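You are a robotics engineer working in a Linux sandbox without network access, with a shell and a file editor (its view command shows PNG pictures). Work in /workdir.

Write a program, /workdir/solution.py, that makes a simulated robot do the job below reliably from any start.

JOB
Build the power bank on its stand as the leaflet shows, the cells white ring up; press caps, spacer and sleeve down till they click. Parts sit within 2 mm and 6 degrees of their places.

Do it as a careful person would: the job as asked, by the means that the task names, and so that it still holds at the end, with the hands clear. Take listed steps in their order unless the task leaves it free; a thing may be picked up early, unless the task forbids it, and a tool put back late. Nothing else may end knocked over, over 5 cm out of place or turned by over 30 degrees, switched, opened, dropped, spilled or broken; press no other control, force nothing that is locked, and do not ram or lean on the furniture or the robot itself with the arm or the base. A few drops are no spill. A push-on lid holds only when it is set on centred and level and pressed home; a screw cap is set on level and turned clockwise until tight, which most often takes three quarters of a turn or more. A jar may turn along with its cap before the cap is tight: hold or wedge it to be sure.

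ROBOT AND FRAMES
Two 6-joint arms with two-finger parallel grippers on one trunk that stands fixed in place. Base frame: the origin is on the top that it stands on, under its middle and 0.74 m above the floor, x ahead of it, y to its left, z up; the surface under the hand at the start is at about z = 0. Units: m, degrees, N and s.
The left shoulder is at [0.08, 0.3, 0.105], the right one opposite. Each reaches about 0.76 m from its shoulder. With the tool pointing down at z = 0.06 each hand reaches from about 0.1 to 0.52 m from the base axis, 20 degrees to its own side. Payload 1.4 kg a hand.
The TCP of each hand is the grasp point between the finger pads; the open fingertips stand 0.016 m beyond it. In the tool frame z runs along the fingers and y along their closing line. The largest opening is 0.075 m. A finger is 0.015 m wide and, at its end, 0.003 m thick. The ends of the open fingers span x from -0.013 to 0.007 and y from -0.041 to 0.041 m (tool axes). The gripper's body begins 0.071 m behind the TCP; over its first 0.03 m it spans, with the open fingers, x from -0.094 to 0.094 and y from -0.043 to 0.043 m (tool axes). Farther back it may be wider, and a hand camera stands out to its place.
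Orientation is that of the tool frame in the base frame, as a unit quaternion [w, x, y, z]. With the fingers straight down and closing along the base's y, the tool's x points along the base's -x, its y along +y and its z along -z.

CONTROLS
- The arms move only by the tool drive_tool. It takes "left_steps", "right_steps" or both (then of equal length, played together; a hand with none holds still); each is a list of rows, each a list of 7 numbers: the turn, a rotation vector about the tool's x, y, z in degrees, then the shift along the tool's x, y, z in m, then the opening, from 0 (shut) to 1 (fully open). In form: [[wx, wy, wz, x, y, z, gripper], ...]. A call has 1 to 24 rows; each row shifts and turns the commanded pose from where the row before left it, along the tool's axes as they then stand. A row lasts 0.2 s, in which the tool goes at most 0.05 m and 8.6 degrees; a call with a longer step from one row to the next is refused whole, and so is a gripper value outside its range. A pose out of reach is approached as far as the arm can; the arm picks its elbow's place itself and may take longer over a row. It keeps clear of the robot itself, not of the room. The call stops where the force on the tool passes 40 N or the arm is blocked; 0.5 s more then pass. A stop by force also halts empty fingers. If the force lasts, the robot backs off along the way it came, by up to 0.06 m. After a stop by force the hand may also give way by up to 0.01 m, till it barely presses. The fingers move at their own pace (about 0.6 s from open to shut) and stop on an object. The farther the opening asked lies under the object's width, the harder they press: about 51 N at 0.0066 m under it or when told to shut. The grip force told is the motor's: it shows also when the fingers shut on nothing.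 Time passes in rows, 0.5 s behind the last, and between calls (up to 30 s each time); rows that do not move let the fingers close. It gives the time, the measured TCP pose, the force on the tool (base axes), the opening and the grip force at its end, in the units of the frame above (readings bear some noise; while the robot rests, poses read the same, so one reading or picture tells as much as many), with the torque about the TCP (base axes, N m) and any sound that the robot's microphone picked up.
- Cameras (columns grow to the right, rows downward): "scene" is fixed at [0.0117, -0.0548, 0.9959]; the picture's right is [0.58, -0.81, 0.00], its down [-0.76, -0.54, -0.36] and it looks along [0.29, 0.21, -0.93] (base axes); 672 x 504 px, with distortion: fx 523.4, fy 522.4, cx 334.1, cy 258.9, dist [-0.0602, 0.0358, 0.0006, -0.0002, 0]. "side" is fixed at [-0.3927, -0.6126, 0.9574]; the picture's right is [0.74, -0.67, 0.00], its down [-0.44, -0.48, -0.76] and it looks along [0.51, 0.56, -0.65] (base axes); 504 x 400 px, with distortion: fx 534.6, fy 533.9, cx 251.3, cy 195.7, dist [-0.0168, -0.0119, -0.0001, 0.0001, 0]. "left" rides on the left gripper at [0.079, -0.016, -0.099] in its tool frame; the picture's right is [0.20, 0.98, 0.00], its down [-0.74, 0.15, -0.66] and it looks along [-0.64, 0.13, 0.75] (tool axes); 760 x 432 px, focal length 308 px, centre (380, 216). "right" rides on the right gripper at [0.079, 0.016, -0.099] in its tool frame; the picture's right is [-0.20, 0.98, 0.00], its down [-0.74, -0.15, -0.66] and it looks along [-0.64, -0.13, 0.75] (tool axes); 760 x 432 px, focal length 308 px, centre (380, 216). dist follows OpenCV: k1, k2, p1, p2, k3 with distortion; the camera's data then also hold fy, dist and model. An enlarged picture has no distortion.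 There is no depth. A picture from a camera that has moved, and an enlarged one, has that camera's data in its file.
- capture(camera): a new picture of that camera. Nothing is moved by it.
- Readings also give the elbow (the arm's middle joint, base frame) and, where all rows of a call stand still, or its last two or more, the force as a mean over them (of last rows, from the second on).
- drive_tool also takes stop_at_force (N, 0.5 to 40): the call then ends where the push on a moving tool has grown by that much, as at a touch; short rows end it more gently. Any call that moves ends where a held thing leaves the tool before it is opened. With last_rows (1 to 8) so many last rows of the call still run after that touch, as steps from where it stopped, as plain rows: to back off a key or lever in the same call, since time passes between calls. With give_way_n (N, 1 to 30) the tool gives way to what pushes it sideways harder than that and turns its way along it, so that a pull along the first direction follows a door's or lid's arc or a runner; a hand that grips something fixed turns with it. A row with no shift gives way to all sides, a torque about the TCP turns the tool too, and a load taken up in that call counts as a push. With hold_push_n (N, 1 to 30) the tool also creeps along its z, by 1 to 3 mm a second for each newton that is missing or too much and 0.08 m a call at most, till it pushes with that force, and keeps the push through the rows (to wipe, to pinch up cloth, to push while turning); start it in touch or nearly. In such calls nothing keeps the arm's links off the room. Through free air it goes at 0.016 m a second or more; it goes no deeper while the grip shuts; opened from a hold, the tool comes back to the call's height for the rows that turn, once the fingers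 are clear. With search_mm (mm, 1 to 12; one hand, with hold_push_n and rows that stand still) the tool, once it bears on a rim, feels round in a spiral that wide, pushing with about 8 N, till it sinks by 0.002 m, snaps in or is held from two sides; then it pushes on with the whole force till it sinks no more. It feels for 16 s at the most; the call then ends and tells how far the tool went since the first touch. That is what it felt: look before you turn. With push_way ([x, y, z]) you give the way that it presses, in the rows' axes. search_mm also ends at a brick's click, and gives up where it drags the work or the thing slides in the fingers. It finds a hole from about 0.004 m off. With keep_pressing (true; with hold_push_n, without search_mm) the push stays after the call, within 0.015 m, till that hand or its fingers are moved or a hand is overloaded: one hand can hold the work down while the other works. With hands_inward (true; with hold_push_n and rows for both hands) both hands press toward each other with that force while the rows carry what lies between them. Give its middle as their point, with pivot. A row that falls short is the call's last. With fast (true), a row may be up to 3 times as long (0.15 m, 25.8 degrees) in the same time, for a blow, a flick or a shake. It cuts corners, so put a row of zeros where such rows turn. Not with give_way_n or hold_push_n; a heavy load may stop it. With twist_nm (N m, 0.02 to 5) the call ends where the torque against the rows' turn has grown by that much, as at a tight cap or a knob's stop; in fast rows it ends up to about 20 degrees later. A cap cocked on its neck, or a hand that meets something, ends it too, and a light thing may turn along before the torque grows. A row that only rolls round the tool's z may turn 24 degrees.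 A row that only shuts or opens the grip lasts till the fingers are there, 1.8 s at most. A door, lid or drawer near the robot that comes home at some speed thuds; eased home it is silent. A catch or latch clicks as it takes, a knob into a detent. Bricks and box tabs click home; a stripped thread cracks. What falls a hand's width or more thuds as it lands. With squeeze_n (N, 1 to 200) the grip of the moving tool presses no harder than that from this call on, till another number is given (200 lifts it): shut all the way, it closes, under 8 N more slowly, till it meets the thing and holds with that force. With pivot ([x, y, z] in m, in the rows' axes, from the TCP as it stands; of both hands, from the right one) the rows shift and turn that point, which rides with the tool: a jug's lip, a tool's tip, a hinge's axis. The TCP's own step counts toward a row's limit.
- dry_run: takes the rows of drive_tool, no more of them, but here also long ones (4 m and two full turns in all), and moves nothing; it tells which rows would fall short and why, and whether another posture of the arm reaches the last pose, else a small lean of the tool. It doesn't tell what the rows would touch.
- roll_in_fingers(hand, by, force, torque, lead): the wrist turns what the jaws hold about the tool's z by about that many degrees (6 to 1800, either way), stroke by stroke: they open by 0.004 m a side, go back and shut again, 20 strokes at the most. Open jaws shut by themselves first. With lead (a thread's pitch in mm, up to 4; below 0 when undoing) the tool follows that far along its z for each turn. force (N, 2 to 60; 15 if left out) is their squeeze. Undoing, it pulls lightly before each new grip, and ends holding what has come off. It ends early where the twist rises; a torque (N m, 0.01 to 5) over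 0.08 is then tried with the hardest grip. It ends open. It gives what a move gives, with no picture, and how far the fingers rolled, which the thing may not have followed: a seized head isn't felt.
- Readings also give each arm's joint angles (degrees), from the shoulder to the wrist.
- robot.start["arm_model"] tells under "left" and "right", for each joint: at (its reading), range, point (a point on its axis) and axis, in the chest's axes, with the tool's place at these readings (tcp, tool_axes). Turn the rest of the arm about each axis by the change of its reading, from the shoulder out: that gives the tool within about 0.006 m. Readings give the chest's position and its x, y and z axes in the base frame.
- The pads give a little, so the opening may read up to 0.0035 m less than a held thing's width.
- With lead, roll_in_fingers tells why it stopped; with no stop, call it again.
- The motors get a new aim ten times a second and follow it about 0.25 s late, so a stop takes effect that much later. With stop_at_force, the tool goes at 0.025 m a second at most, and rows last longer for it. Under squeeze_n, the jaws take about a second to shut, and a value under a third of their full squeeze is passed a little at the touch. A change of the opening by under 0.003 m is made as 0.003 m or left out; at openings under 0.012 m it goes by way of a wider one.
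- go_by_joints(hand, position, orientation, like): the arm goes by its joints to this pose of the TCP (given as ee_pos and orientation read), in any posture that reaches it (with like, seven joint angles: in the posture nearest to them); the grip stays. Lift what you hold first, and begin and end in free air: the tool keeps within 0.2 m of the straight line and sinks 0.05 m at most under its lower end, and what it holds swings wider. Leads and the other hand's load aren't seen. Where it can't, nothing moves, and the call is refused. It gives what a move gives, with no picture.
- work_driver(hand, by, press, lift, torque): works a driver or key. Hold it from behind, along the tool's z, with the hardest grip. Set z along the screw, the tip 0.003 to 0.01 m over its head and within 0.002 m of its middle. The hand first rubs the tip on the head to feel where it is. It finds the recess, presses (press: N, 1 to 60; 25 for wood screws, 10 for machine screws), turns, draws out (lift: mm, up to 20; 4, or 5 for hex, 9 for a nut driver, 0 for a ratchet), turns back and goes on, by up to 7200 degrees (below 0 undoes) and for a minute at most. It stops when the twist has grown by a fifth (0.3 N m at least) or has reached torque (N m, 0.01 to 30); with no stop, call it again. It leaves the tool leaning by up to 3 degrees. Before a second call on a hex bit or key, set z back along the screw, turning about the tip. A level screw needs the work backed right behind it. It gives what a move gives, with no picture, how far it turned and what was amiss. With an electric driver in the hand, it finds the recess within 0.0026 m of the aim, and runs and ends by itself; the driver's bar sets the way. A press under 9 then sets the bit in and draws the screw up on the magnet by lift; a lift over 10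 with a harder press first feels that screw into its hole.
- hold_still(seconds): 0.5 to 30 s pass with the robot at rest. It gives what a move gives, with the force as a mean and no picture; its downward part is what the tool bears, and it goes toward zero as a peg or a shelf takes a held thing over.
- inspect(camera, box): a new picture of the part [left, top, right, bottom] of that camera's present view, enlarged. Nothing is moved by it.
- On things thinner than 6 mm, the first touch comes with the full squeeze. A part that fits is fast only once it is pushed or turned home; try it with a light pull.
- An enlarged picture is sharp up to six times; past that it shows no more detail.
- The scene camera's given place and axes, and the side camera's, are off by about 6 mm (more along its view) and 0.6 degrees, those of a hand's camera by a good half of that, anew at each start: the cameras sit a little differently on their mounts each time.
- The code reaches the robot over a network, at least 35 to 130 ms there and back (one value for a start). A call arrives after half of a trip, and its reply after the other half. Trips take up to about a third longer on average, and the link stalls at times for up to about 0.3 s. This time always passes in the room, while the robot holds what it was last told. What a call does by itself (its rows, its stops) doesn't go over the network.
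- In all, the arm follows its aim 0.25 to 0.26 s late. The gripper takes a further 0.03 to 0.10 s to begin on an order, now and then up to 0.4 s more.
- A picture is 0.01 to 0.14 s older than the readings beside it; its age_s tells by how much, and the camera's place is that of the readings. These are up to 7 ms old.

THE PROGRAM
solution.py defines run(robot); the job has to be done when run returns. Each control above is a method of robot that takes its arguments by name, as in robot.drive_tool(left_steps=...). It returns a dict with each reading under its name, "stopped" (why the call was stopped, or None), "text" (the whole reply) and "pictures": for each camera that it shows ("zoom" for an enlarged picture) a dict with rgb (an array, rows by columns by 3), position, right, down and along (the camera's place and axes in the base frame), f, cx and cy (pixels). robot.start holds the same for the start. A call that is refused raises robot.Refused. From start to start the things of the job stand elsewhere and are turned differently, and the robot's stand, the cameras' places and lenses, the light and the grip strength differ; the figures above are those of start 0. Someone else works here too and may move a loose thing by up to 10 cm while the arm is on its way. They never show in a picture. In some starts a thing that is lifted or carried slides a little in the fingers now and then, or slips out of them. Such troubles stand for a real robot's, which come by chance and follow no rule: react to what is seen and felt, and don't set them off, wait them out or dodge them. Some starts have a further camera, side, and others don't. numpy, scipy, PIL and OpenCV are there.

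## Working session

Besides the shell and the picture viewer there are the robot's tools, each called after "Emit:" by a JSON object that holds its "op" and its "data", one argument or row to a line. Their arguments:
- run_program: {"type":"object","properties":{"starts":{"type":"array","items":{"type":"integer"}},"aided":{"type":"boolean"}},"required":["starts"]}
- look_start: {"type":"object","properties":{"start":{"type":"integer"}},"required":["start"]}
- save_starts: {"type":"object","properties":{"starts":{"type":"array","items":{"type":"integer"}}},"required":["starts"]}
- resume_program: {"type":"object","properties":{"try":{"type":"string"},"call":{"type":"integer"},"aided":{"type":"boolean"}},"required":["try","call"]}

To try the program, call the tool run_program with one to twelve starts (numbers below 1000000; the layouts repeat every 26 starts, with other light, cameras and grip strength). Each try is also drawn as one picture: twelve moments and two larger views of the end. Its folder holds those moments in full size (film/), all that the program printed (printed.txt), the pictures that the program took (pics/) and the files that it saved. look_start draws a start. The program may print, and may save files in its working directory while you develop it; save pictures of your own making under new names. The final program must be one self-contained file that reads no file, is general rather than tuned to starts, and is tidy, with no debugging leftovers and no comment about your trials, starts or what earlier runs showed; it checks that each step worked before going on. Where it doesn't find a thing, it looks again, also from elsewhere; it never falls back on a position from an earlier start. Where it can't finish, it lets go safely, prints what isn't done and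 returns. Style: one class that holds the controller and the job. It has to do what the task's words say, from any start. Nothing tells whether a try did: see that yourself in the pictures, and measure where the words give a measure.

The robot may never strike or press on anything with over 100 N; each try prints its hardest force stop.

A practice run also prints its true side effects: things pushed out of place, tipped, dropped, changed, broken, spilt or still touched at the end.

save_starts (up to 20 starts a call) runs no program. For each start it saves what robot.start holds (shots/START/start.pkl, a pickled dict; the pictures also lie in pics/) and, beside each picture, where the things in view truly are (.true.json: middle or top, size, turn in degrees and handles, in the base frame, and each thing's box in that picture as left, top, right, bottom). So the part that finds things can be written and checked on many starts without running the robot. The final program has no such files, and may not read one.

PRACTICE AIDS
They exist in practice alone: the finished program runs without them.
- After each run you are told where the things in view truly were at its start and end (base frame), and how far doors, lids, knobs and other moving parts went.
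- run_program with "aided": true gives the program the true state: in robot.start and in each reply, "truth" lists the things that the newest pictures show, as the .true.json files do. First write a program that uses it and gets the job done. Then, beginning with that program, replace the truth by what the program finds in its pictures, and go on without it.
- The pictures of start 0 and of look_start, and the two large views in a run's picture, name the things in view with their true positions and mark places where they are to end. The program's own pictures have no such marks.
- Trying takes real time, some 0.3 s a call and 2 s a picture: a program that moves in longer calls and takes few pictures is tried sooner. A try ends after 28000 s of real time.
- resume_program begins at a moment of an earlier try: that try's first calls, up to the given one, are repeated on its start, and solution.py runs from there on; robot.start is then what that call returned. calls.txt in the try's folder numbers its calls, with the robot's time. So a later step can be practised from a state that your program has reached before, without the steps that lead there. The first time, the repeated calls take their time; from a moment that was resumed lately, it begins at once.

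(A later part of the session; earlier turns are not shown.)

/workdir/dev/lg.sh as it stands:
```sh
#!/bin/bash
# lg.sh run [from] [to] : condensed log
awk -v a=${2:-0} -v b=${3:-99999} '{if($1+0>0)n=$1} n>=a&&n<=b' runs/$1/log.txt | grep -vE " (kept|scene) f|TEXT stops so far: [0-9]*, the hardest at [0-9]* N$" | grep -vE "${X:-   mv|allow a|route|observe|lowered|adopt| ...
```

```bash
cd /workdir; cat runs/055_start96/printed.txt | head -30; grep -n "TROUBLE\|LOST\|INJECT\|WAYOUT\|PLAN cell\|IDENT" runs/055_start96/log.txt | cut -c1-170 | head -70; echo; cat runs/055_start109/printed.txt | head -30; grep -n "TROUBLE\|LOST\|INJECT\|WAYOUT\|PLAN\|IDENT" runs/055_start109/log.txt | cut -c1-170 | head -70
```

```text
spacer: injected drop
cell: the cell is not where it was let go
cell: injected drop
cell: the left arm would meet the robot
cell: the left arm would meet the robot
cell: the left arm would meet the robot
cell: the left arm would meet the robot
cell: the left arm would meet the robot
cell: the left arm would meet the robot
cell: the right arm would meet the robot
cell: the left arm would meet the robot
Giving up: the cell could not be fitted.
Not fitted: cell, bridge, board, sleeve, top cap, dust cap.
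243:132 INJECT spacer ['move', 'travel'] 13 18
244:132 LOST spacer [285 184 84]
246:132 TROUBLE injected drop
250:146 LOST cell [230 133 32]
311:153 IDENT True
354:161 IDENT True
429:202 PLAN cell [222 90 0] tilt 0 left w18 skew [0 0] tip [0 0 50] lean 0 roll 0 cost 0.1 seat -42/-1
478:222 PLAN cell [218 -27 0] tilt 0 left w18 skew [0 0] tip [0 0 50] lean 0 roll 0 cost 0.6 seat -21/-1
559:251 PLAN cell [430 391 -0] tilt 0 left w18 skew [0 0] tip [0 0 50] lean 0 roll -0 cost 1.0 seat 0/-1
655:280 PLAN cell [464 239 0] tilt 0 left w18 skew [0 0] tip [0 0 50] lean -0 roll -0 cost 0.9 seat 21/-1
741:309 PLAN cell [241 135 9] tilt 90 left w18 skew [0 0] tip [6 0 57] lean 10 roll -0 cost 18.0 aside
759:325 PLAN cell [258 143 9] tilt 90 left w18 skew [0 0] tip [6 0 54] lean -20 roll -0 cost 11.0 seat 42/-1
819:351 LOST cell [340 282 55]
820:351 TROUBLE the cell is not where it was let go
867:373 IDENT True
875:373 PLAN cell [340 282 37] tilt 9 left w18 skew [0 0] tip [1 0 50] lean 1 roll -2 cost 0.3 seat 42/-1
898:385 INJECT cell ['approach', 'align'] 5 16
899:385 LOST cell [354 267 101]
901:385 TROUBLE injected drop
943:407 IDENT False
976:415 IDENT True
984:415 PLAN cell [20 71 14] tilt 90 left w18 skew [0 0] tip [-4 0 13] lean 45 roll -0 cost 323.4 aside
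989:418 TROUBLE the left arm would meet the robot
1002:434 PLAN cell [20 71 14] tilt 90 left w18 skew [0 0] tip [5 0 53] lean -30 roll -0 cost 365.5 seat 42/-1
1006:436 TROUBLE the left arm would meet the robot
1015:448 PLAN cell [20 71 14] tilt 90 left w18 skew [0 0] tip [5 0 53] lean -30 roll -0 cost 371.5 seat 42/-1
1019:450 TROUBLE the left arm would meet the robot
1030:463 PLAN cell [20 71 14] tilt 90 left w18 skew [0 0] tip [5 0 53] lean -30 roll -0 cost 377.5 seat 42/-1
1034:465 TROUBLE the left arm would meet the robot
1045:478 PLAN cell [20 71 14] tilt 90 left w18 skew [0 0] tip [5 0 53] lean -30 roll 0 cost 383.5 seat 42/-1
1049:480 TROUBLE the left arm would meet the robot
1060:493 PLAN cell [20 71 14] tilt 90 left w18 skew [0 0] tip [5 0 53] lean -30 roll 0 cost 389.5 seat 42/-1
1064:495 TROUBLE the left arm would meet the robot
1082:511 PLAN cell [20 71 14] tilt 90 right w18 skew [0 0] tip [6 0 11] lean -15 roll 0 cost 389.8 aside
1093:519 TROUBLE the right arm would meet the robot
1105:534 PLAN cell [20 72 14] tilt 90 left w18 skew [0 0] tip [5 0 53] lean -30 roll -0 cost 395.1 seat 42/-1
1111:537 TROUBLE the left arm would meet the robot

cell: injected drop
cell: the cell has left its seat
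cell: the cell was not taken over
cell: the cell does not go in
board: the left arm was stopped: stopped in row 11 (left hand): the held thing left the tool; the commanded pose is now the measured one
board: the board is not where it was
board: no board is in sight
board: the board is not where it was
board: the board was not gripped well
board: the board is not where it was
board: the left arm was stopped: stopped in row 8 (left hand): the held thing left the tool; the commanded pose is now the measured one
Giving up: the board could not be fitted.
Not fitted: board, sleeve, top cap, dust cap.
106:36 PLAN foot cap [224 570 13] tilt 0 left w29 skew [0 0] tip [0 0 3] lean -0 roll -0 cost 0.0 seat 0/1
161:79 PLAN plate [281 574 13] tilt 0 left w21 skew [0 0] tip [0 0 -1] lean 0 roll 0 cost 0.0 seat 0/1
200:100 PLAN spacer [156 19 0] tilt 0 left w22 skew [0 0] tip [0 0 10] lean -0 roll 0 cost 0.0 seat 0/1
243:127 PLAN cell [303 221 0] tilt 0 left w18 skew [0 0] tip [0 0 50] lean 0 roll 0 cost 0.0 seat -42/-1
285:148 PLAN cell [229 151 -0] tilt 0 left w18 skew [0 0] tip [0 0 50] lean 0 roll -0 cost 0.0 seat -21/-1
303:159 INJECT cell ['approach', 'align'] 4 17
304:159 LOST cell [325 310 101]
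306:159 TROUBLE injected drop
347:180 IDENT True
358:180 PLAN cell [311 42 0] tilt 0 left w18 skew [0 0] tip [2 0 50] lean 20 roll -0 cost 2.1 seat -21/-1
408:200 PLAN cell [436 346 -0] tilt 0 left w18 skew [0 0] tip [1 0 50] lean 10 roll 0 cost 2.0 seat 21/-1
464:220 PLAN cell [169 200 0] tilt 0 left w18 skew [0 0] tip [0 0 50] lean 0 roll 0 cost 1.4 seat 42/-1
526:240 PLAN cell [252 307 9] tilt 89 left w18 skew [0 0] tip [-6 0 57] lean -11 roll -0 cost 71.3 aside
527:240 WAYOUT cell 46.80 left [-52 -30 0]
542:251 LOST cell [168 282 10]
585:272 IDENT True
591:272 PLAN cell [237 268 9] tilt 89 left w18 skew [0 0] tip [6 0 11] lean -16 roll 0 cost 66.2 aside
592:272 WAYOUT cell 7.03 left [16 -58 0]
607:284 LOST cell [220 218 10]
651:304 IDENT True
657:304 PLAN cell [247 239 9] tilt 89 left w18 skew [0 0] tip [-6 0 57] lean -11 roll 0 cost 31.1 aside
681:326 PLAN cell [258 206 9] tilt 90 left w18 skew [0 0] tip [-5 0 52] lean 40 roll 0 cost 11.5 seat 0/-1
813:377 LOST cell [313 318 55]
814:377 TROUBLE the cell has left its seat
842:400 TROUBLE the cell was not taken over
897:427 IDENT True
910:427 PLAN cell [312 316 37] tilt 11 left w18 skew [0 0] tip [1 0 50] lean 0 roll 6 cost 3.3 seat 0/1
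972:447 PLAN cell [290 206 9] tilt 90 left w18 skew [0 0] tip [-5 0 52] lean 40 roll -0 cost 16.0 seat -21/-1
1185:522 TROUBLE the cell does not go in
1204:546 PLAN cell [412 371 0] tilt 0 left w18 skew [0 0] tip [0 0 50] lean -0 roll -0 cost 3.1 seat -21/1
1274:569 PLAN bridge [90 528 3] tilt 0 left w25 skew [0 0] tip [0 0 3] lean 0 roll -0 cost 0.0 seat 0/1
1344:593 PLAN board [391 581 13] tilt 0 left w18 skew [0 0] tip [0 0 -2] lean 0 roll -0 cost 0.8 seat 0/1
1371:610 LOST board [385 353 127]
1373:610 TROUBLE the left arm was stopped: stopped in row 11 (left hand): the held thing left the tool; the commanded pose is now the measured one
1417:632 IDENT False
1460:639 IDENT True
1465:639 PLAN board [365 388 9] tilt 125 left w2 skew [15 0] tip [0 -2 5] lean 8 roll 20 cost 38.4 aside
1470:642 LOST board [369 388 6]
1471:642 TROUBLE the board is not where it was
1515:662 IDENT False
1560:682 IDENT False
1615:718 IDENT False
1638:760 TROUBLE no board is in sight
1686:783 IDENT True
1691:783 PLAN board [363 389 8] tilt 126 left w2 skew [15 0] tip [0 -1 5] lean 24 roll 22 cost 40.7 aside
1696:785 LOST board [367 389 6]
1697:785 TROUBLE the board is not where it was
1743:805 IDENT True
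1748:805 PLAN board [364 389 9] tilt 125 left w2 skew [15 0] tip [0 -3 5] lean -0 roll 20 cost 42.2 aside
1749:805 WAYOUT board 15.76 left [36 -135 0]
1765:815 LOST board [403 255 6]
1811:835 IDENT True
1814:835 PLAN board [396 377 9] tilt 125 left w18 skew [-30 0] tip [0 -0 4] lean -11 roll -26 cost 47.9 aside
1838:852 LOST board [401 377 6]
1839:852 TROUBLE the board was not gripped well
1885:872 IDENT True
1890:872 PLAN board [399 376 0] tilt 1 left w18 skew [0 0] tip [0 0 -2] lean 0 roll -1 cost 3.3 seat 0/-1
1891:872 WAYOUT board 2.21 left [16 -58 0]
1903:880 LOST board [415 318 5]
1949:900 IDENT True
1952:900 PLAN board [406 334 0] tilt 1 left w18 skew [0 0] tip [0 0 -2] lean 0 roll -1 cost 3.2 seat 0/-1
1957:902 LOST board [406 334 5]
1958:902 TROUBLE the board is not where it was
2005:923 IDENT True
2010:923 PLAN board [406 332 0] tilt 1 left w18 skew [0 0] tip [0 0 -2] lean 0 roll 1 cost 3.6 seat 0/-1
2023:933 LOST board [359 343 134]
2025:933 TROUBLE the left arm was stopped: stopped in row 8 (left hand): the held thing left the tool; the commanded pose is now the measured one
```

```bash
cd /workdir; X="allow a|route|adopt|fingers|align \[|observe (stand|spacer)" W=150 dev/lg.sh 055_start96 338 351 | grep -v "observe.*scene" | grep -v SNAP | head -60; echo ------;  X="allow a|route|adopt|fingers|align \[|observe (stand|spacer)" W=150 dev/lg.sh 055_start109 350 400 | grep -v "observe.*scene" | grep -v SNAP | head -90
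```

```text
338    mv l 20 t609 d [4.9 -2.1 17.2 7.8 -11.5 24.0] miss [0.38 0.53 0.00 1.57 0.09 2.38] F [-0.5 1.1 0.5]
339 observe cell left f540 NO m0.55 s0.85 [-5.8 -1.0 0.4 -1.2 2.6 -0.6]
339 observe cell left f540 NO m0.58 s0.77 [-4.8 -1.2 -3.7 -1.3 0.2 -0.7]
339 observe cell left f540 NO None
339 observe cell left f540 NO None
339 align cell [-0.72 -2.09 0.00 0.27 -0.10 -0.11] 2.21
340    mv l 13 t613 d [0.0 -0.7 0.0 -1.1 -0.4 -1.1] miss [0.10 -0.44 0.30 -0.51 -0.20 0.02] F [-1.1 -0.6 -0.7]
341 observe cell left f540 NO m0.34 s0.84 [-2.1 -0.0 -0.0 -0.1 0.2 -0.0]
341 observe cell left f540 NO m0.39 s0.95 [-22.2 -4.7 -6.7 -2.3 3.1 -1.6]
341 observe cell left f540 OK m0.93 s0.30 [-0.6 -0.0 0.2 -0.3 -0.0 0.1]
341 observe cell left f540 NO None
341 align cell [1.15 2.13 -0.00 0.61 -1.40 0.68] 2.42
342    mv l 13 t617 d [0.0 0.0 0.0 0.0 0.6 -1.2] miss [0.00 0.00 0.00 0.30 0.10 0.01] F [0.1 0.1 -0.6]
343 observe cell left f540 NO m0.27 s0.85 [-1.3 -0.0 0.1 -0.0 -0.6 -0.1]
343 observe cell left f540 NO m0.38 s0.86 [-12.2 -2.6 0.4 -2.3 3.9 -1.2]
343 observe cell left f540 OK m0.69 s0.29 [-0.3 -0.9 -0.1 0.0 0.1 0.1]
343 observe cell left f540 NO None
343 align cell [0.16 -0.67 -0.00 -0.31 -0.72 0.17] 0.69
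344    mv l 8 t620 d [0.0 3.1 0.0 0.0 0.0 0.0] miss [0.00 0.07 0.10 0.40 -0.90 1.70] F [0.8 -1.0 1.3]
344 misfit cell [2.1 -0.7 18.4 -0.7 -1.6 0.2] F [1.3]
345 misfit cell [2.1 -0.2 15.8 -1.3 -1.8 0.3] F [1.0]
346 misfit cell [2.4 -0.9 15.3 -1.9 -1.9 0.4] F [3.3]
347 observe cell left f540 NO m0.24 s0.74 [2.7 -2.4 0.3 -0.3 2.4 -0.1]
347 observe cell left f540 NO m0.15 s0.70 [1.3 -1.4 1.5 -1.3 -12.5 -0.6]
347 observe cell left f540 NO m0.21 s0.24 [-0.0 -0.4 -0.1 0.1 0.1 0.0]
347 observe cell left f540 NO None
347 misfit cell [2.0 -0.1 16.0 -1.6 -1.9 0.5] F [3.3]
348    mv l 9 t626 d [-0.5 -0.1 3.4 -8.4 1.8 -3.5] miss [0.35 -1.04 -0.97 2.83 -3.29 0.15] F [-1.5 1.9 13.1]
350    mv l 7 t629 d [-0.0 -4.1 -4.9 8.9 -0.0 -0.0] miss [0.20 -0.03 0.06 1.21 -0.20 2.34] F [-0.2 0.8 -1.1]
351 observe cell left f482 OK m0.75 s0.13 [0.1 -1.0 -0.6 -0.2 0.0 -0.0]
351 observe cell left f482 NO None
351 observe cell left f482 NO m0.50 s0.42 [-0.6 0.7 4.5 0.0 -1.4 0.0]
351 observe cell left f482 OK m0.67 s0.49 [-13.2 -3.4 11.0 -2.5 -0.3 0.0]
351 LOST cell [340 282 55]
351 TROUBLE the cell is not where it was let go
------
350 misfit cell [-0.2 -0.3 19.1 -0.9 0.6 0.0] F [3.6]
351 misfit cell [-0.6 -0.4 18.7 -1.3 1.2 -0.4] F [4.8]
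352 misfit cell [-2.4 -0.5 19.1 -2.3 2.3 -0.6] F [5.5]
353 misfit cell [-3.1 -0.7 18.8 -2.6 2.6 -0.7] F [6.9]
354 misfit cell [-4.3 -1.0 18.8 -3.3 3.4 -0.9] F [7.0]
355 misfit cell [-4.9 -1.3 19.1 -3.8 3.9 -1.2] F [7.7]
356 misfit cell [-6.5 -1.9 19.0 -4.9 5.0 -1.6] F [8.4]
357 observe cell left f622 OK m0.74 s0.75 [0.5 0.0 -0.1 0.1 -0.9 -0.1]
357 observe cell left f622 OK m0.93 s0.71 [5.8 0.1 0.5 0.2 -5.8 -0.1]
357 observe cell left f622 OK m1.00 s0.46 [-0.2 -0.2 -0.3 0.2 -0.1 0.0]
357 observe cell left f622 NO m0.29 s0.48 [0.1 -0.3 -0.1 0.3 -0.0 -0.0]
357 misfit cell [-0.9 -1.2 20.2 -4.7 -0.7 -1.5] F [8.4]
358    mv l 4 t546 d [-0.0 -1.7 -1.7 3.4 -0.0 -0.0] miss [0.00 0.79 -0.65 -0.34 0.20 0.00] F [-0.9 0.4 -1.3]
359    mv l 4 t548 d [4.1 7.5 -16.9 4.5 3.3 1.3] miss [0.11 -0.74 0.11 -0.42 -0.03 0.16] F [-2.2 0.8 -0.2]
360 observe cell left f1172 OK m1.00 s0.80 [-0.4 0.2 0.2 0.2 0.4 -0.0]
361 ends 1.0 0
361 observe cell left f307 OK m0.91 s0.77 [-0.2 0.0 0.2 -0.0 -0.0 0.0]
361 observe cell left f307 OK m0.98 s0.74 [0.1 -0.1 0.2 0.1 -0.1 -0.0]
361 observe cell left f307 OK m1.00 s0.34 [-0.2 -0.0 0.0 0.0 -0.1 0.0]
361 observe cell left f307 OK m0.98 s0.74 [0.0 -0.1 0.1 0.0 -0.0 -0.0]
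361 observe cell left f307 OK m0.95 s0.69 [-0.1 -0.1 0.0 -0.2 -0.0 -0.0]
361 observe cell left f307 OK m0.96 s0.77 [-0.1 0.1 0.1 -0.1 0.0 -0.0]
362    mv l 18 t552 d [-4.9 -8.4 19.8 -8.0 -2.6 -6.1] miss [0.07 0.09 0.12 -0.45 0.31 0.26] F [0.3 -1.5 -1.0]
363 observe cell left f639 OK m0.88 s0.73 [0.1 -0.0 -0.1 0.0 -0.1 0.0]
363 observe cell left f639 OK m0.89 s0.74 [0.1 0.0 -0.3 0.0 -0.1 0.0]
363 observe cell left f639 OK m0.69 s0.47 [-0.3 -0.1 -0.6 -0.3 0.3 -0.1]
363 observe cell left f639 OK m1.00 s0.48 [-0.0 0.0 -0.1 -0.0 -0.0 0.0]
363 align cell [0.29 2.64 -0.00 0.58 -0.15 -0.22] 2.66
364    mv l 13 t556 d [0.0 0.0 0.0 0.6 -0.4 -0.2] miss [0.00 -0.10 -0.10 0.11 -0.13 -0.08] F [0.0 -0.3 -1.1]
365 observe cell left f644 OK m0.87 s0.75 [0.1 0.0 -0.1 0.0 -0.1 -0.0]
365 observe cell left f644 OK m0.86 s0.73 [0.2 0.0 -0.1 0.0 -0.3 -0.0]
365 observe cell left f644 OK m0.76 s0.49 [0.1 0.1 0.0 -0.0 0.0 0.0]
365 observe cell left f644 OK m1.00 s0.43 [-0.0 0.0 0.1 0.0 -0.0 0.0]
365 align cell [0.14 -0.48 -0.00 -0.07 -0.27 0.25] 0.50
366    mv l 8 t558 d [0.0 3.2 0.0 0.0 0.0 0.0] miss [0.00 -0.79 0.00 0.40 0.60 -0.10] F [-0.9 -0.2 3.2]
366 misfit cell [-1.7 -0.8 21.0 -0.7 0.7 -0.0] F [3.2]
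367 misfit cell [-2.0 -1.1 20.5 -1.3 1.1 -0.3] F [5.0]
368 misfit cell [-2.9 -1.8 20.7 -2.2 1.7 -0.4] F [5.0]
369 misfit cell [-3.5 -1.9 20.7 -3.0 2.6 -0.9] F [6.1]
370 misfit cell [-3.8 -2.2 20.4 -3.5 3.0 -1.1] F [6.6]
371 misfit cell [-5.2 -2.4 20.5 -4.3 3.9 -1.4] F [7.9]
372 misfit cell [-5.8 -2.8 20.2 -4.9 4.5 -1.7] F [9.8]
373 observe cell left f627 OK m0.91 s0.73 [0.4 0.0 -0.2 -0.0 -0.9 0.1]
373 observe cell left f627 OK m1.00 s0.38 [-0.4 -0.2 0.1 0.1 -0.2 0.1]
373 observe cell left f627 NO m0.30 s0.45 [-0.3 0.4 0.1 -0.1 -0.2 0.1]
373 misfit cell [-5.3 -1.6 21.0 -4.7 4.1 -1.8] F [9.8]
374    mv l 4 t564 d [-0.0 -1.8 -1.4 3.2 0.0 0.0] miss [-0.10 0.39 -0.29 0.00 0.10 0.00] F [0.5 -1.1 -1.9]
375    mv l 4 t566 d [5.3 4.8 -17.7 2.4 0.3 5.8] miss [0.23 -0.29 0.35 -0.20 0.21 0.23] F [-2.2 1.2 -0.3]
376 observe cell left f1167 OK m1.00 s0.73 [2.5 0.1 0.3 0.2 -2.5 -0.2]
377 ends 1.0 0
377 observe cell left f307 NO m0.08 s0.66 [0.0 0.1 -0.1 -0.1 0.0 -0.0]
377 observe cell left f307 OK m0.96 s0.76 [-0.1 0.0 0.1 -0.0 0.1 -0.0]
377 observe cell left f307 OK m1.00 s0.30 [-0.2 0.0 -0.1 -0.0 -0.1 0.0]
377 observe cell left f307 NO m0.08 s0.66 [0.0 0.1 -0.1 -0.1 0.0 -0.0]
377 LOST cell [313 318 55]
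377 TROUBLE the cell has left its seat
378 observe cell left f307 OK m1.00 s0.75 [-0.1 -0.2 0.3 -0.1 0.2 0.1]
378 meeting [290 50 190] 25.91 [0 0 65]
381    mv l 52 t581 d [-22.3 -47.4 23.6 -44.2 -40.2 -156.5] miss [0.14 -0.67 0.11 0.47 0.01 0.07] F [0.5 0.3 0.4]
382 observe cell left f1128 OK m1.00 s0.73 [0.0 0.0 -0.8 -0.0 -0.3 -0.2]
383    mv r 23 t586 d [123.9 -22.1 33.9 -69.5 -22.9 89.2] miss [-0.26 -0.55 0.12 0.61 0.51 -1.19] F [0.7 1.2 1.7]
384 observe cell right f307 OK m0.65 s1.00 [6.6 -9.3 -0.5 -1.2 -0.6 -0.0]
385    mv r 7 t588 d [-3.9 10.3 -0.9 -10.3 3.1 -0.8] miss [-0.03 0.39 0.36 -0.07 -0.26 0.31] F [-1.1 -1.2 -0.8]
386 observe cell right f1062 NO m0.56 s0.91 [5.2 -11.0 -3.9 -1.1 -0.3 0.7]
387    mv r 13 t591 d [-0.0 -0.3 -0.1 -0.3 0.4 -0.3] miss [0.10 -0.09 -0.46 -0.58 -0.69 0.28] F [-0.2 -2.6 2.4]
388    mv r 13 t594 d [-0.3 0.7 0.9 -0.8 1.7 -0.1] miss [-0.03 -0.12 -0.30 -0.61 -0.36 0.30] F [-0.8 -2.8 3.2]
389    mv r 13 t598 d [0.2 0.6 1.3 -1.2 0.8 0.5] miss [-0.39 -0.33 -0.08 -1.12 -0.03 -0.11] F [-1.1 -2.8 4.0]
390    mv r 12 t601 d [-1.4 6.8 -1.2 -4.6 2.0 -0.5] miss [-0.10 -1.11 0.18 -1.40 0.46 0.39] F [-7.3 -8.3 3.4]
391 observe cell right f1034 NO m0.12 s1.00 [-38.0 24.3 2.9 -0.7 4.2 -1.9]
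391 met [-6.44 10.09 -27.09 2.20 -3.63 0.55]
392    mv r 16 t604 d [-2.4 7.2 1.0 -10.2 6.0 -1.8] miss [-0.03 -1.55 0.19 -0.16 1.27 0.04] F [-4.7 -10.1 5.8]
392 met [-4.38 9.84 -26.49 1.99 -2.56 -0.43]
393    mv r 16 t608 d [-1.4 7.8 -0.5 -9.1 4.1 -0.2] miss [-0.05 -1.42 0.48 -0.71 1.06 0.00] F [-6.5 -14.4 6.7]
393 met [-4.25 9.11 -24.38 1.92 -2.29 -0.69]
394    mv r 16 t612 d [-0.8 7.7 -1.6 -7.7 3.3 0.4] miss [-0.51 -1.49 1.35 -1.70 2.25 0.05] F [-7.0 -17.8 6.3]
394 met [-3.66 8.32 -22.55 1.04 -0.79 -0.79]
395    mv r 15 t616 d [0.3 6.8 -2.7 -5.0 0.6 0.9] miss [-0.46 -1.05 1.62 -2.41 1.77 0.21] F [-10.4 -23.8 6.5]
396 width cell 0.00
398    mv r 11 t622 d [-0.3 -8.8 12.5 -5.8 0.6 1.8] miss [-0.84 -0.35 0.04 -0.52 -1.39 -0.13] F [-1.6 -8.2 1.5]
400    mv r 30 t629 d [-111.3 -8.2 -45.9 132.4 -4.0 -90.4] miss [0.60 1.08 -0.54 2.16 -1.70 0.50] F [-0.1 0.9 -1.1]
400 TROUBLE the cell was not taken over
```

```bash
cd /workdir; python3 dev/show.py 055_start96 336,339,343,347,351 "cols=3,gamma=.8"; cp v/a.png v/b.png; python3 dev/show.py 055_start109 357,365,373,377,384,386 "cols=3,gamma=.8"
```

```text
(no output)
```

View /workdir/v/b.png

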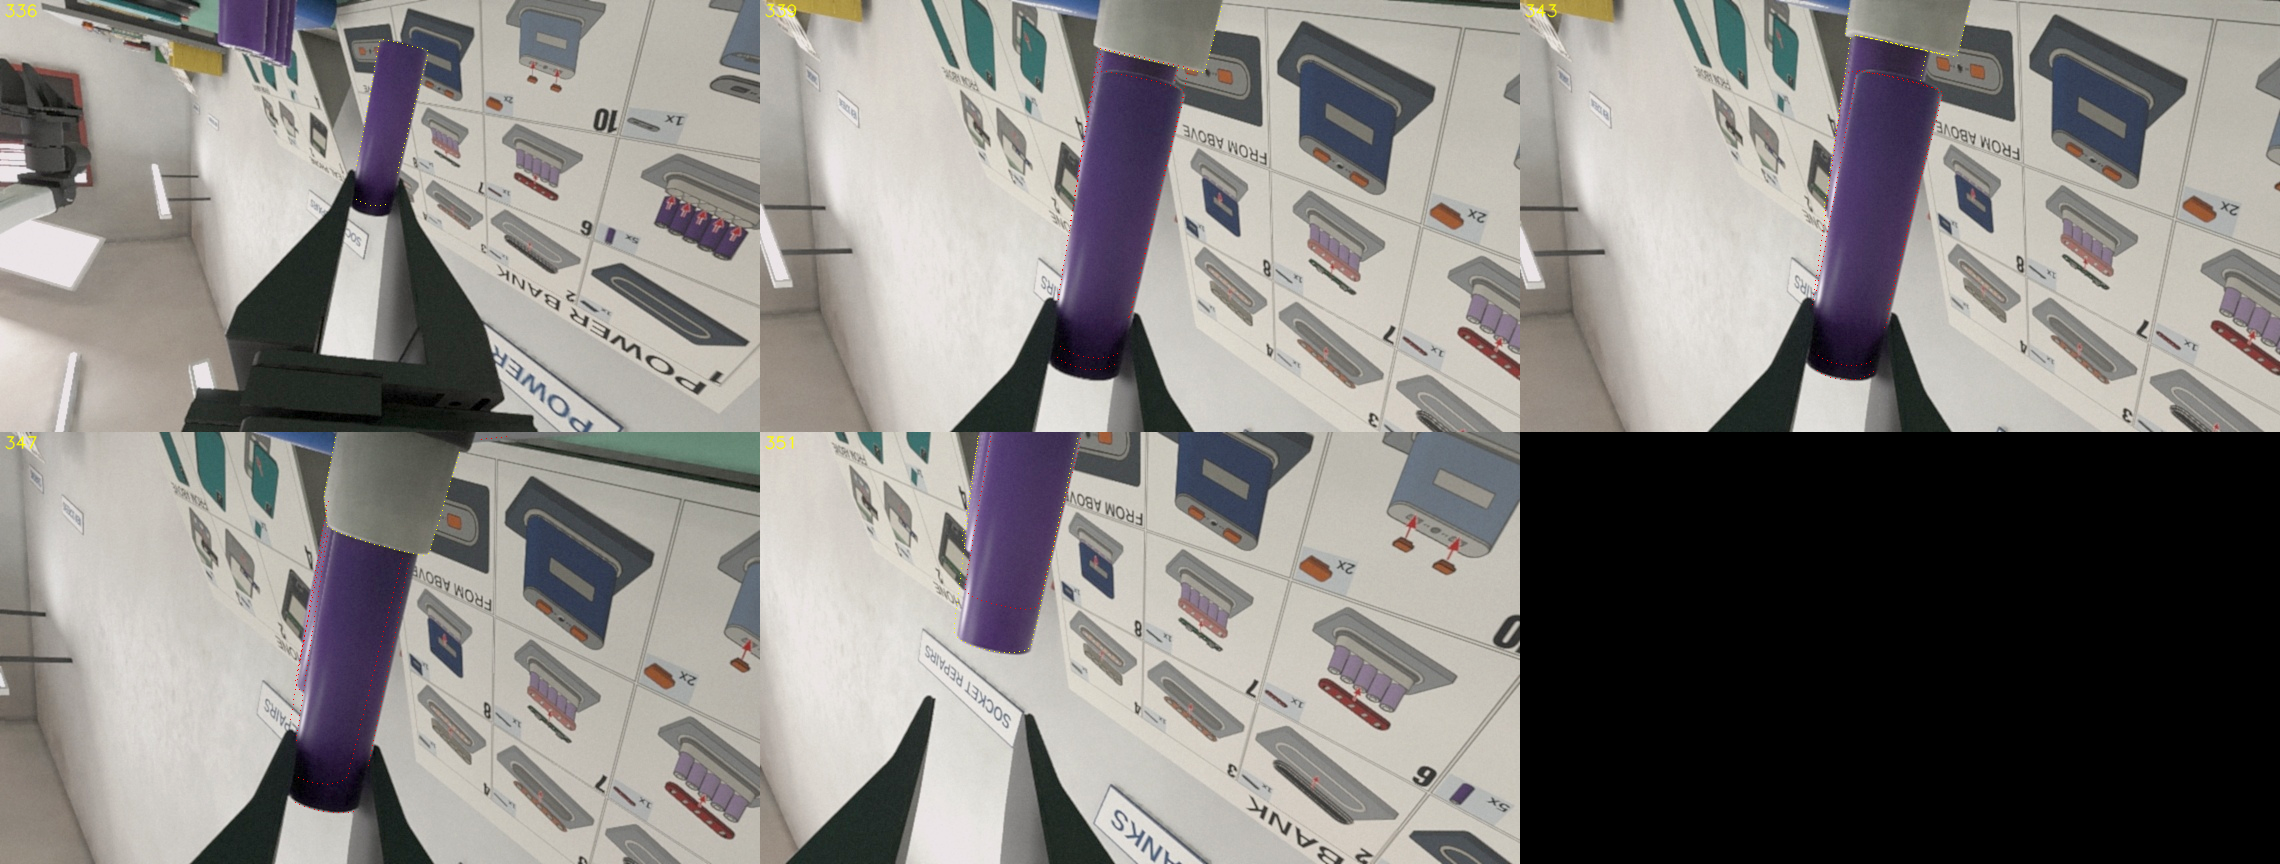

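View /workdir/v/a.png

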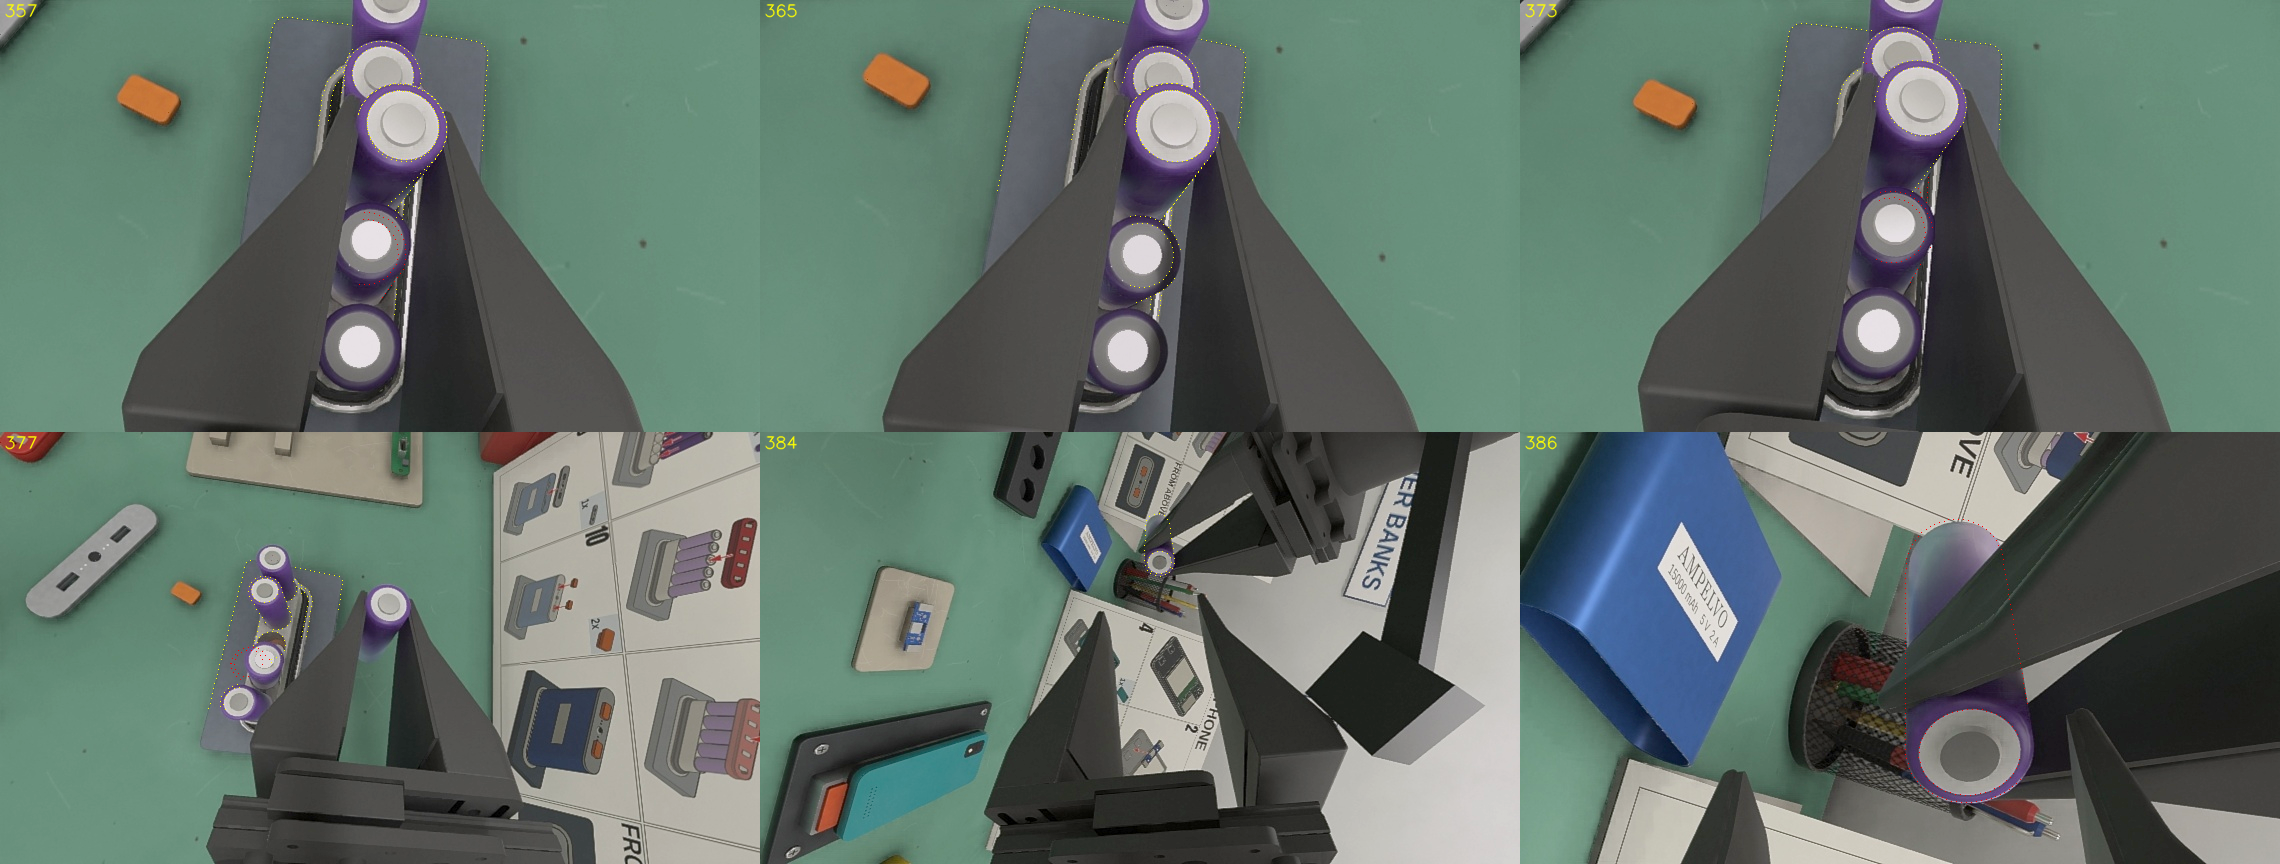

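```bash
cd /workdir; X="allow a|route|adopt|fingers|   mv|align \[|observe (stand|spacer|holder)" W=210 dev/lg.sh 055_start109 610 933 | grep -v "observe.*scene" | grep -v SNAP | grep -v "TRUTH.*est" | head -70; grep "TRUTH board" runs/055_start109/log.txt | awk 'NR%2==0' | cut -c1-120; python3 dev/show.py 055_start109 642,785,808,840,902 "cols=3,gamma=.8"
```

```text
610 LOST board [385 353 127]
610 TROUBLE the left arm was stopped: stopped in row 11 (left hand): the held thing left the tool; the commanded pose is now the measured one
624 rough board [362 393 11]
632 identify board 36:418/92 143:357/89 125:344/88 54:110/71 18:97/66 161:142/86 0r:0/47 125r:270/88 125r:0/41 180r:75/68 121:353/88 58:352/93 59:342/91 120:344/88
632 IDENT False
632 rough board [326 356 101]
639 identify board 129:261/90 50:171/73 126:263/90 53:186/73 17:5/50 162:178/90 0r:21/53 125r:288/91 125r:0/43 180r:103/71 125:262/90 54:171/73 125:262/90 54:169/73
639 IDENT True
639 misfit board [50.2 -50.5 -81.3 124.7 -7.5 -4.4] F []
639 misfit board [-50.2 50.5 -81.3 9.4 156.2 81.5] F []
639 PLAN board [365 388 9] tilt 125 left w2 skew [15 0] tip [0 -2 5] lean 8 roll 20 cost 38.4 aside
642 observe board left f307 NO m0.55 s1.00 [1.4 2.0 -0.6 -1.5 -0.7 0.9]
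642 observe board left f307 NO m0.45 s0.87 [-3.9 -5.5 -11.8 0.0 5.5 -3.7]
642 LOST board [369 388 6]
642 TROUBLE the board is not where it was
655 rough board [362 394 11]
662 identify board 65:70/57 114:299/94 106:299/93 73:165/78 124:118/71 55:43/55 0r:0/31 125r:324/94 125r:0/44 179r:0/46 124:294/94 55:125/69 125:295/94 54:123/69
662 IDENT False
675 rough board [319 355 118]
682 identify board 53:274/96 126:215/93 122:289/92 57:253/95 166:52/43 13:0/12 0r:0/22 125r:110/59 125r:0/36 179r:0/34 58:188/83 121:266/93 120:276/98 59:244/93
682 IDENT False
710 rough board [328 350 115]
718 identify board 59:191/85 120:239/85 110:161/75 69:53/59 164:112/75 15:0/44 0r:0/27 125r:172/75 125r:0/46 180r:34/57 65:191/86 114:162/88 114:239/86 65:191/86
718 IDENT False
760 TROUBLE no board is in sight
775 rough board [365 394 8]
783 identify board 61:226/81 118:295/89 127:155/89 52:119/72 170:72/67 9:45/56 0r:7/51 125r:223/89 125r:0/43 180r:81/69 69:251/87 110:250/86 124:207/89 55:111/72
783 IDENT True
783 misfit board [51.3 -48.3 -81.5 125.2 -6.9 -3.6] F []
783 misfit board [-51.3 48.3 -81.5 8.7 157.1 81.2] F []
783 PLAN board [363 389 8] tilt 126 left w2 skew [15 0] tip [0 -1 5] lean 24 roll 22 cost 40.7 aside
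785 observe board left f307 NO m0.47 s0.91 [0.6 0.2 -1.0 0.1 -0.2 0.2]
785 observe board left f307 NO m0.40 s0.88 [-1.2 -5.1 -10.1 0.1 5.5 -3.9]
785 LOST board [367 389 6]
785 TROUBLE the board is not where it was
798 rough board [337 366 77]
805 identify board 48:135/70 131:295/89 126:293/89 53:107/70 53:5/51 126:63/66 0r:3/50 125r:324/89 125r:94/73 180r:80/69 125:295/89 54:169/70 125:295/89 54:171/70
805 IDENT True
805 misfit board [50.1 -49.8 -81.4 124.9 -7.5 -4.6] F []
805 misfit board [-50.1 49.8 -81.4 9.4 156.2 81.2] F []
805 PLAN board [364 389 9] tilt 125 left w2 skew [15 0] tip [0 -3 5] lean -0 roll 20 cost 42.2 aside
805 WAYOUT board 15.76 left [36 -135 0]
807 observe board left f307 OK m0.82 s0.61 [3.2 -1.0 -0.8 -0.0 -0.3 0.2]
807 observe board left f307 OK m0.82 s0.62 [3.4 -1.3 -0.1 -0.0 -0.2 0.2]
809 observe board left f707 OK m0.72 s0.64 [-0.3 1.7 -0.5 -0.2 0.2 -0.0]
810 lowered [-1.28 -0.57 -1.58 -0.06 -0.48 -0.14]
811 lowered [-1.81 -0.98 -1.51 -0.08 -0.58 0.06]
812 lowered [-1.37 -1.06 0.09 -0.03 -0.28 0.06]
814 raked [-1.45 0.42 0.38 -0.62 -0.22 -0.15] -0.50
815 LOST board [403 255 6]
828 rough board [397 374 6]
835 identify board 146:501/100 33:441/78 27:413/77 152:469/100 16:218/65 163:331/86 0r:68/56 125r:0/46 125r:551/100 180r:315/79 125:501/100 54:364/78 125:501/100 54:360/77
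835 IDENT True
835 PLAN board [396 377 9] tilt 125 left w18 skew [-30 0] tip [0 -0 4] lean -11 roll -26 cost 47.9 aside
838 observe board left f307 OK m1.00 s0.83 [-1.0 0.4 1.1 -0.4 0.0 0.1]
840 observe board left f559 OK m1.00 s1.00 [0.4 0.9 -0.4 0.1 -0.2 0.1]
841 lowered [-0.26 -0.64 -2.18 0.29 -0.19 0.13]
842 lowered [-0.79 0.22 -1.51 0.17 -0.12 -0.05]
843 lowered [-0.28 0.01 -1.29 0.16 -0.08 0.04]
844 lowered [-0.28 0.01 -1.29 0.16 -0.08 0.04]
845 lowered [-0.28 0.01 -1.29 0.16 -0.08 0.04]
846 lowered [-0.36 0.01 -1.15 0.09 -0.02 -0.00]
847 lowered [-0.88 0.23 -1.37 0.11 -0.06 -0.09]
850 width board 5.30
852 LOST board [401 377 6]
852 TROUBLE the board was not gripped well
865 rough board [400 374 4]
872 identify board 0:662/90 179:426/100 168:426/100 11:664/90 135:3/50 44:0/44 0r:724/89 125r:31/58 125r:196/79 180r:468/100 1:663/89 178:426/100 1:657/90 178:426/100
872 IDENT True
872 misfit board [38.1 -85.2 -89.6 0.3 -0.8 170.8] F []
   TRUTH board [374 384 6] z [-0.005, 0.016] yaw -98.0 tilt 126 | est [362 393 11] yaw 81 tilt 37
   TRUTH board [374 384 6] z [-0.005, 0.016] yaw -98.0 tilt 126 | est [369 388 6] yaw 82 tilt 125
   TRUTH board [374 384 6] z [-0.005, 0.016] yaw -98.0 tilt 126 | est [364 388 6] yaw 81 tilt 125
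   TRUTH board [374 384 6] z [-0.005, 0.016] yaw -98.0 tilt 126 | est [368 386 10] yaw 83 tilt 122
   TRUTH board [374 384 6] z [-0.005, 0.016] yaw -98.0 tilt 126 | est [370 389 4] yaw 83 tilt 120
   TRUTH board [374 384 6] z [-0.005, 0.016] yaw -98.0 tilt 126 | est [367 389 6] yaw 83 tilt 126
   TRUTH board [374 384 6] z [-0.005, 0.016] yaw -98.0 tilt 126 | est [368 388 6] yaw 82 tilt 125
   TRUTH board [406 373 6] z [-0.005, 0.016] yaw -89.0 tilt 126 | est [400 378 6] yaw 92 tilt 125
   TRUTH board [405 372 5] z [0.0, 0.01] yaw -101.0 tilt 0 | est [399 376 5] yaw -100 tilt 1
   TRUTH board [412 329 5] z [0.0, 0.01] yaw -104.0 tilt 0 | est [406 334 5] yaw -103 tilt 1
   TRUTH board [412 329 5] z [0.0, 0.01] yaw -104.0 tilt 0 | est [406 332 5] yaw -103 tilt 1Traceback (most recent call last):
  File "/workdir/dev/show.py", line 25, in <module>
    a=sys.argv; show(a[1],[int(x) for x in a[2].split(',')],**eval('dict(%s)'%(a[3] if len(a)>3 else '')))
                ~~~~^^^^^^^^^^^^^^^^^^^^^^^^^^^^^^^^^^^^^^^^^^^^^^^^^^^^^^^^^^^^^^^^^^^^^^^^^^^^^^^^^^^^^^
  File "/workdir/dev/show.py", line 16, in show
    L=[o for o in O if o['n']==n and o['kind'] in MODELS]; v=oview(L[0]); L=[o for o in L if o['id']==L[0]['id']]
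                                                                   ~^^^
IndexError: list index out of range
```

```bash
cd /workdir; python3 dev/show.py 055_start109 642,785,807,840,902 "cols=3,gamma=.8"; cp v/a.png v/b.png; cat dev/cv.py; python3 dev/cv.py runs/055_start109/state_close662.pkl "[2,3]"; cat src/d_vision.py | sed -n 1,400p | grep -n "^def " 
```

```text
from mock import *
# cv.py state : wide and close views with the votes
b=Dev.load(None,sys.argv[1]); k,poses,u=b.extra; t=b.things[k]; t.pose=None
ims=[]
for v,(c,eye,votes) in zip(b.views,b.sights(b.views,t)):
    im=np.clip(c.image*.9,0,255).astype(np.uint8)[...,::-1].copy()
    cs,_=cv2.findContours((votes>0).astype(np.uint8),cv2.RETR_LIST,cv2.CHAIN_APPROX_NONE); cv2.drawContours(im,cs,-1,(0,0,255),1)
    for p in pixels(c,apply(inv(eye)@poses[0],t.shape.corners)).astype(int): cv2.circle(im,tuple(p.clip(-9999,9999).tolist()),1,(0,255,255),-1)
    if im.shape[0]>500:
        m=pixels(c,apply(inv(eye)@poses[0],t.shape.middle)).astype(int); x,y=np.clip(m-[380,216],0,np.array(im.shape[1::-1])-[760,432]); im=im[y:y+432,x:x+760]
    ims.append(cv2.resize(im,(700,398)))
sel=eval(sys.argv[2]) if len(sys.argv)>2 else [0,1,2,3]
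ims=[ims[i] for i in sel]
cv2.imwrite('v/a.png',np.vstack([np.hstack(ims[i:i+2]) for i in range(0,len(ims),2)]))
8:def table_gain(rgb):
18:def camera_pose(picture):
23:def pixels(view, points):
28:def rays(view, where):
33:def inside(view, where, border=0):
38:def sample(image, where):
43:def shrunk(view, factor):
50:def coarsened(view):
57:def cropped(view, where, margin):
63:def outline(view, X, shape, step, blockers=()):
102:def edge_offsets(view, where, normals, weights, reach):
118:def pixel_rates(view, X, points, normals):
125:def rough_pose(view, X, shape, prior, blockers):
172:def fit_pose(view, X, shape, prior, blockers=()):
207:def cell_end(view, X):
217:def mosaic(whole, tiles, zoom):
256:def coloured(view, *names):
264:def lookup(view, mask, points):
272:def likely_places(view, eye, kind, rest, count):
316:def covered(view, patches, margin):
328:def silhouette(view, X, shape, margin):
333:def grown(mask, by):
338:def colour_votes(view, kind, explained, scale):
349:def skin(shape, dice, count=120):
358:def likely_poses(sights, shape, rests, region, apart):
```

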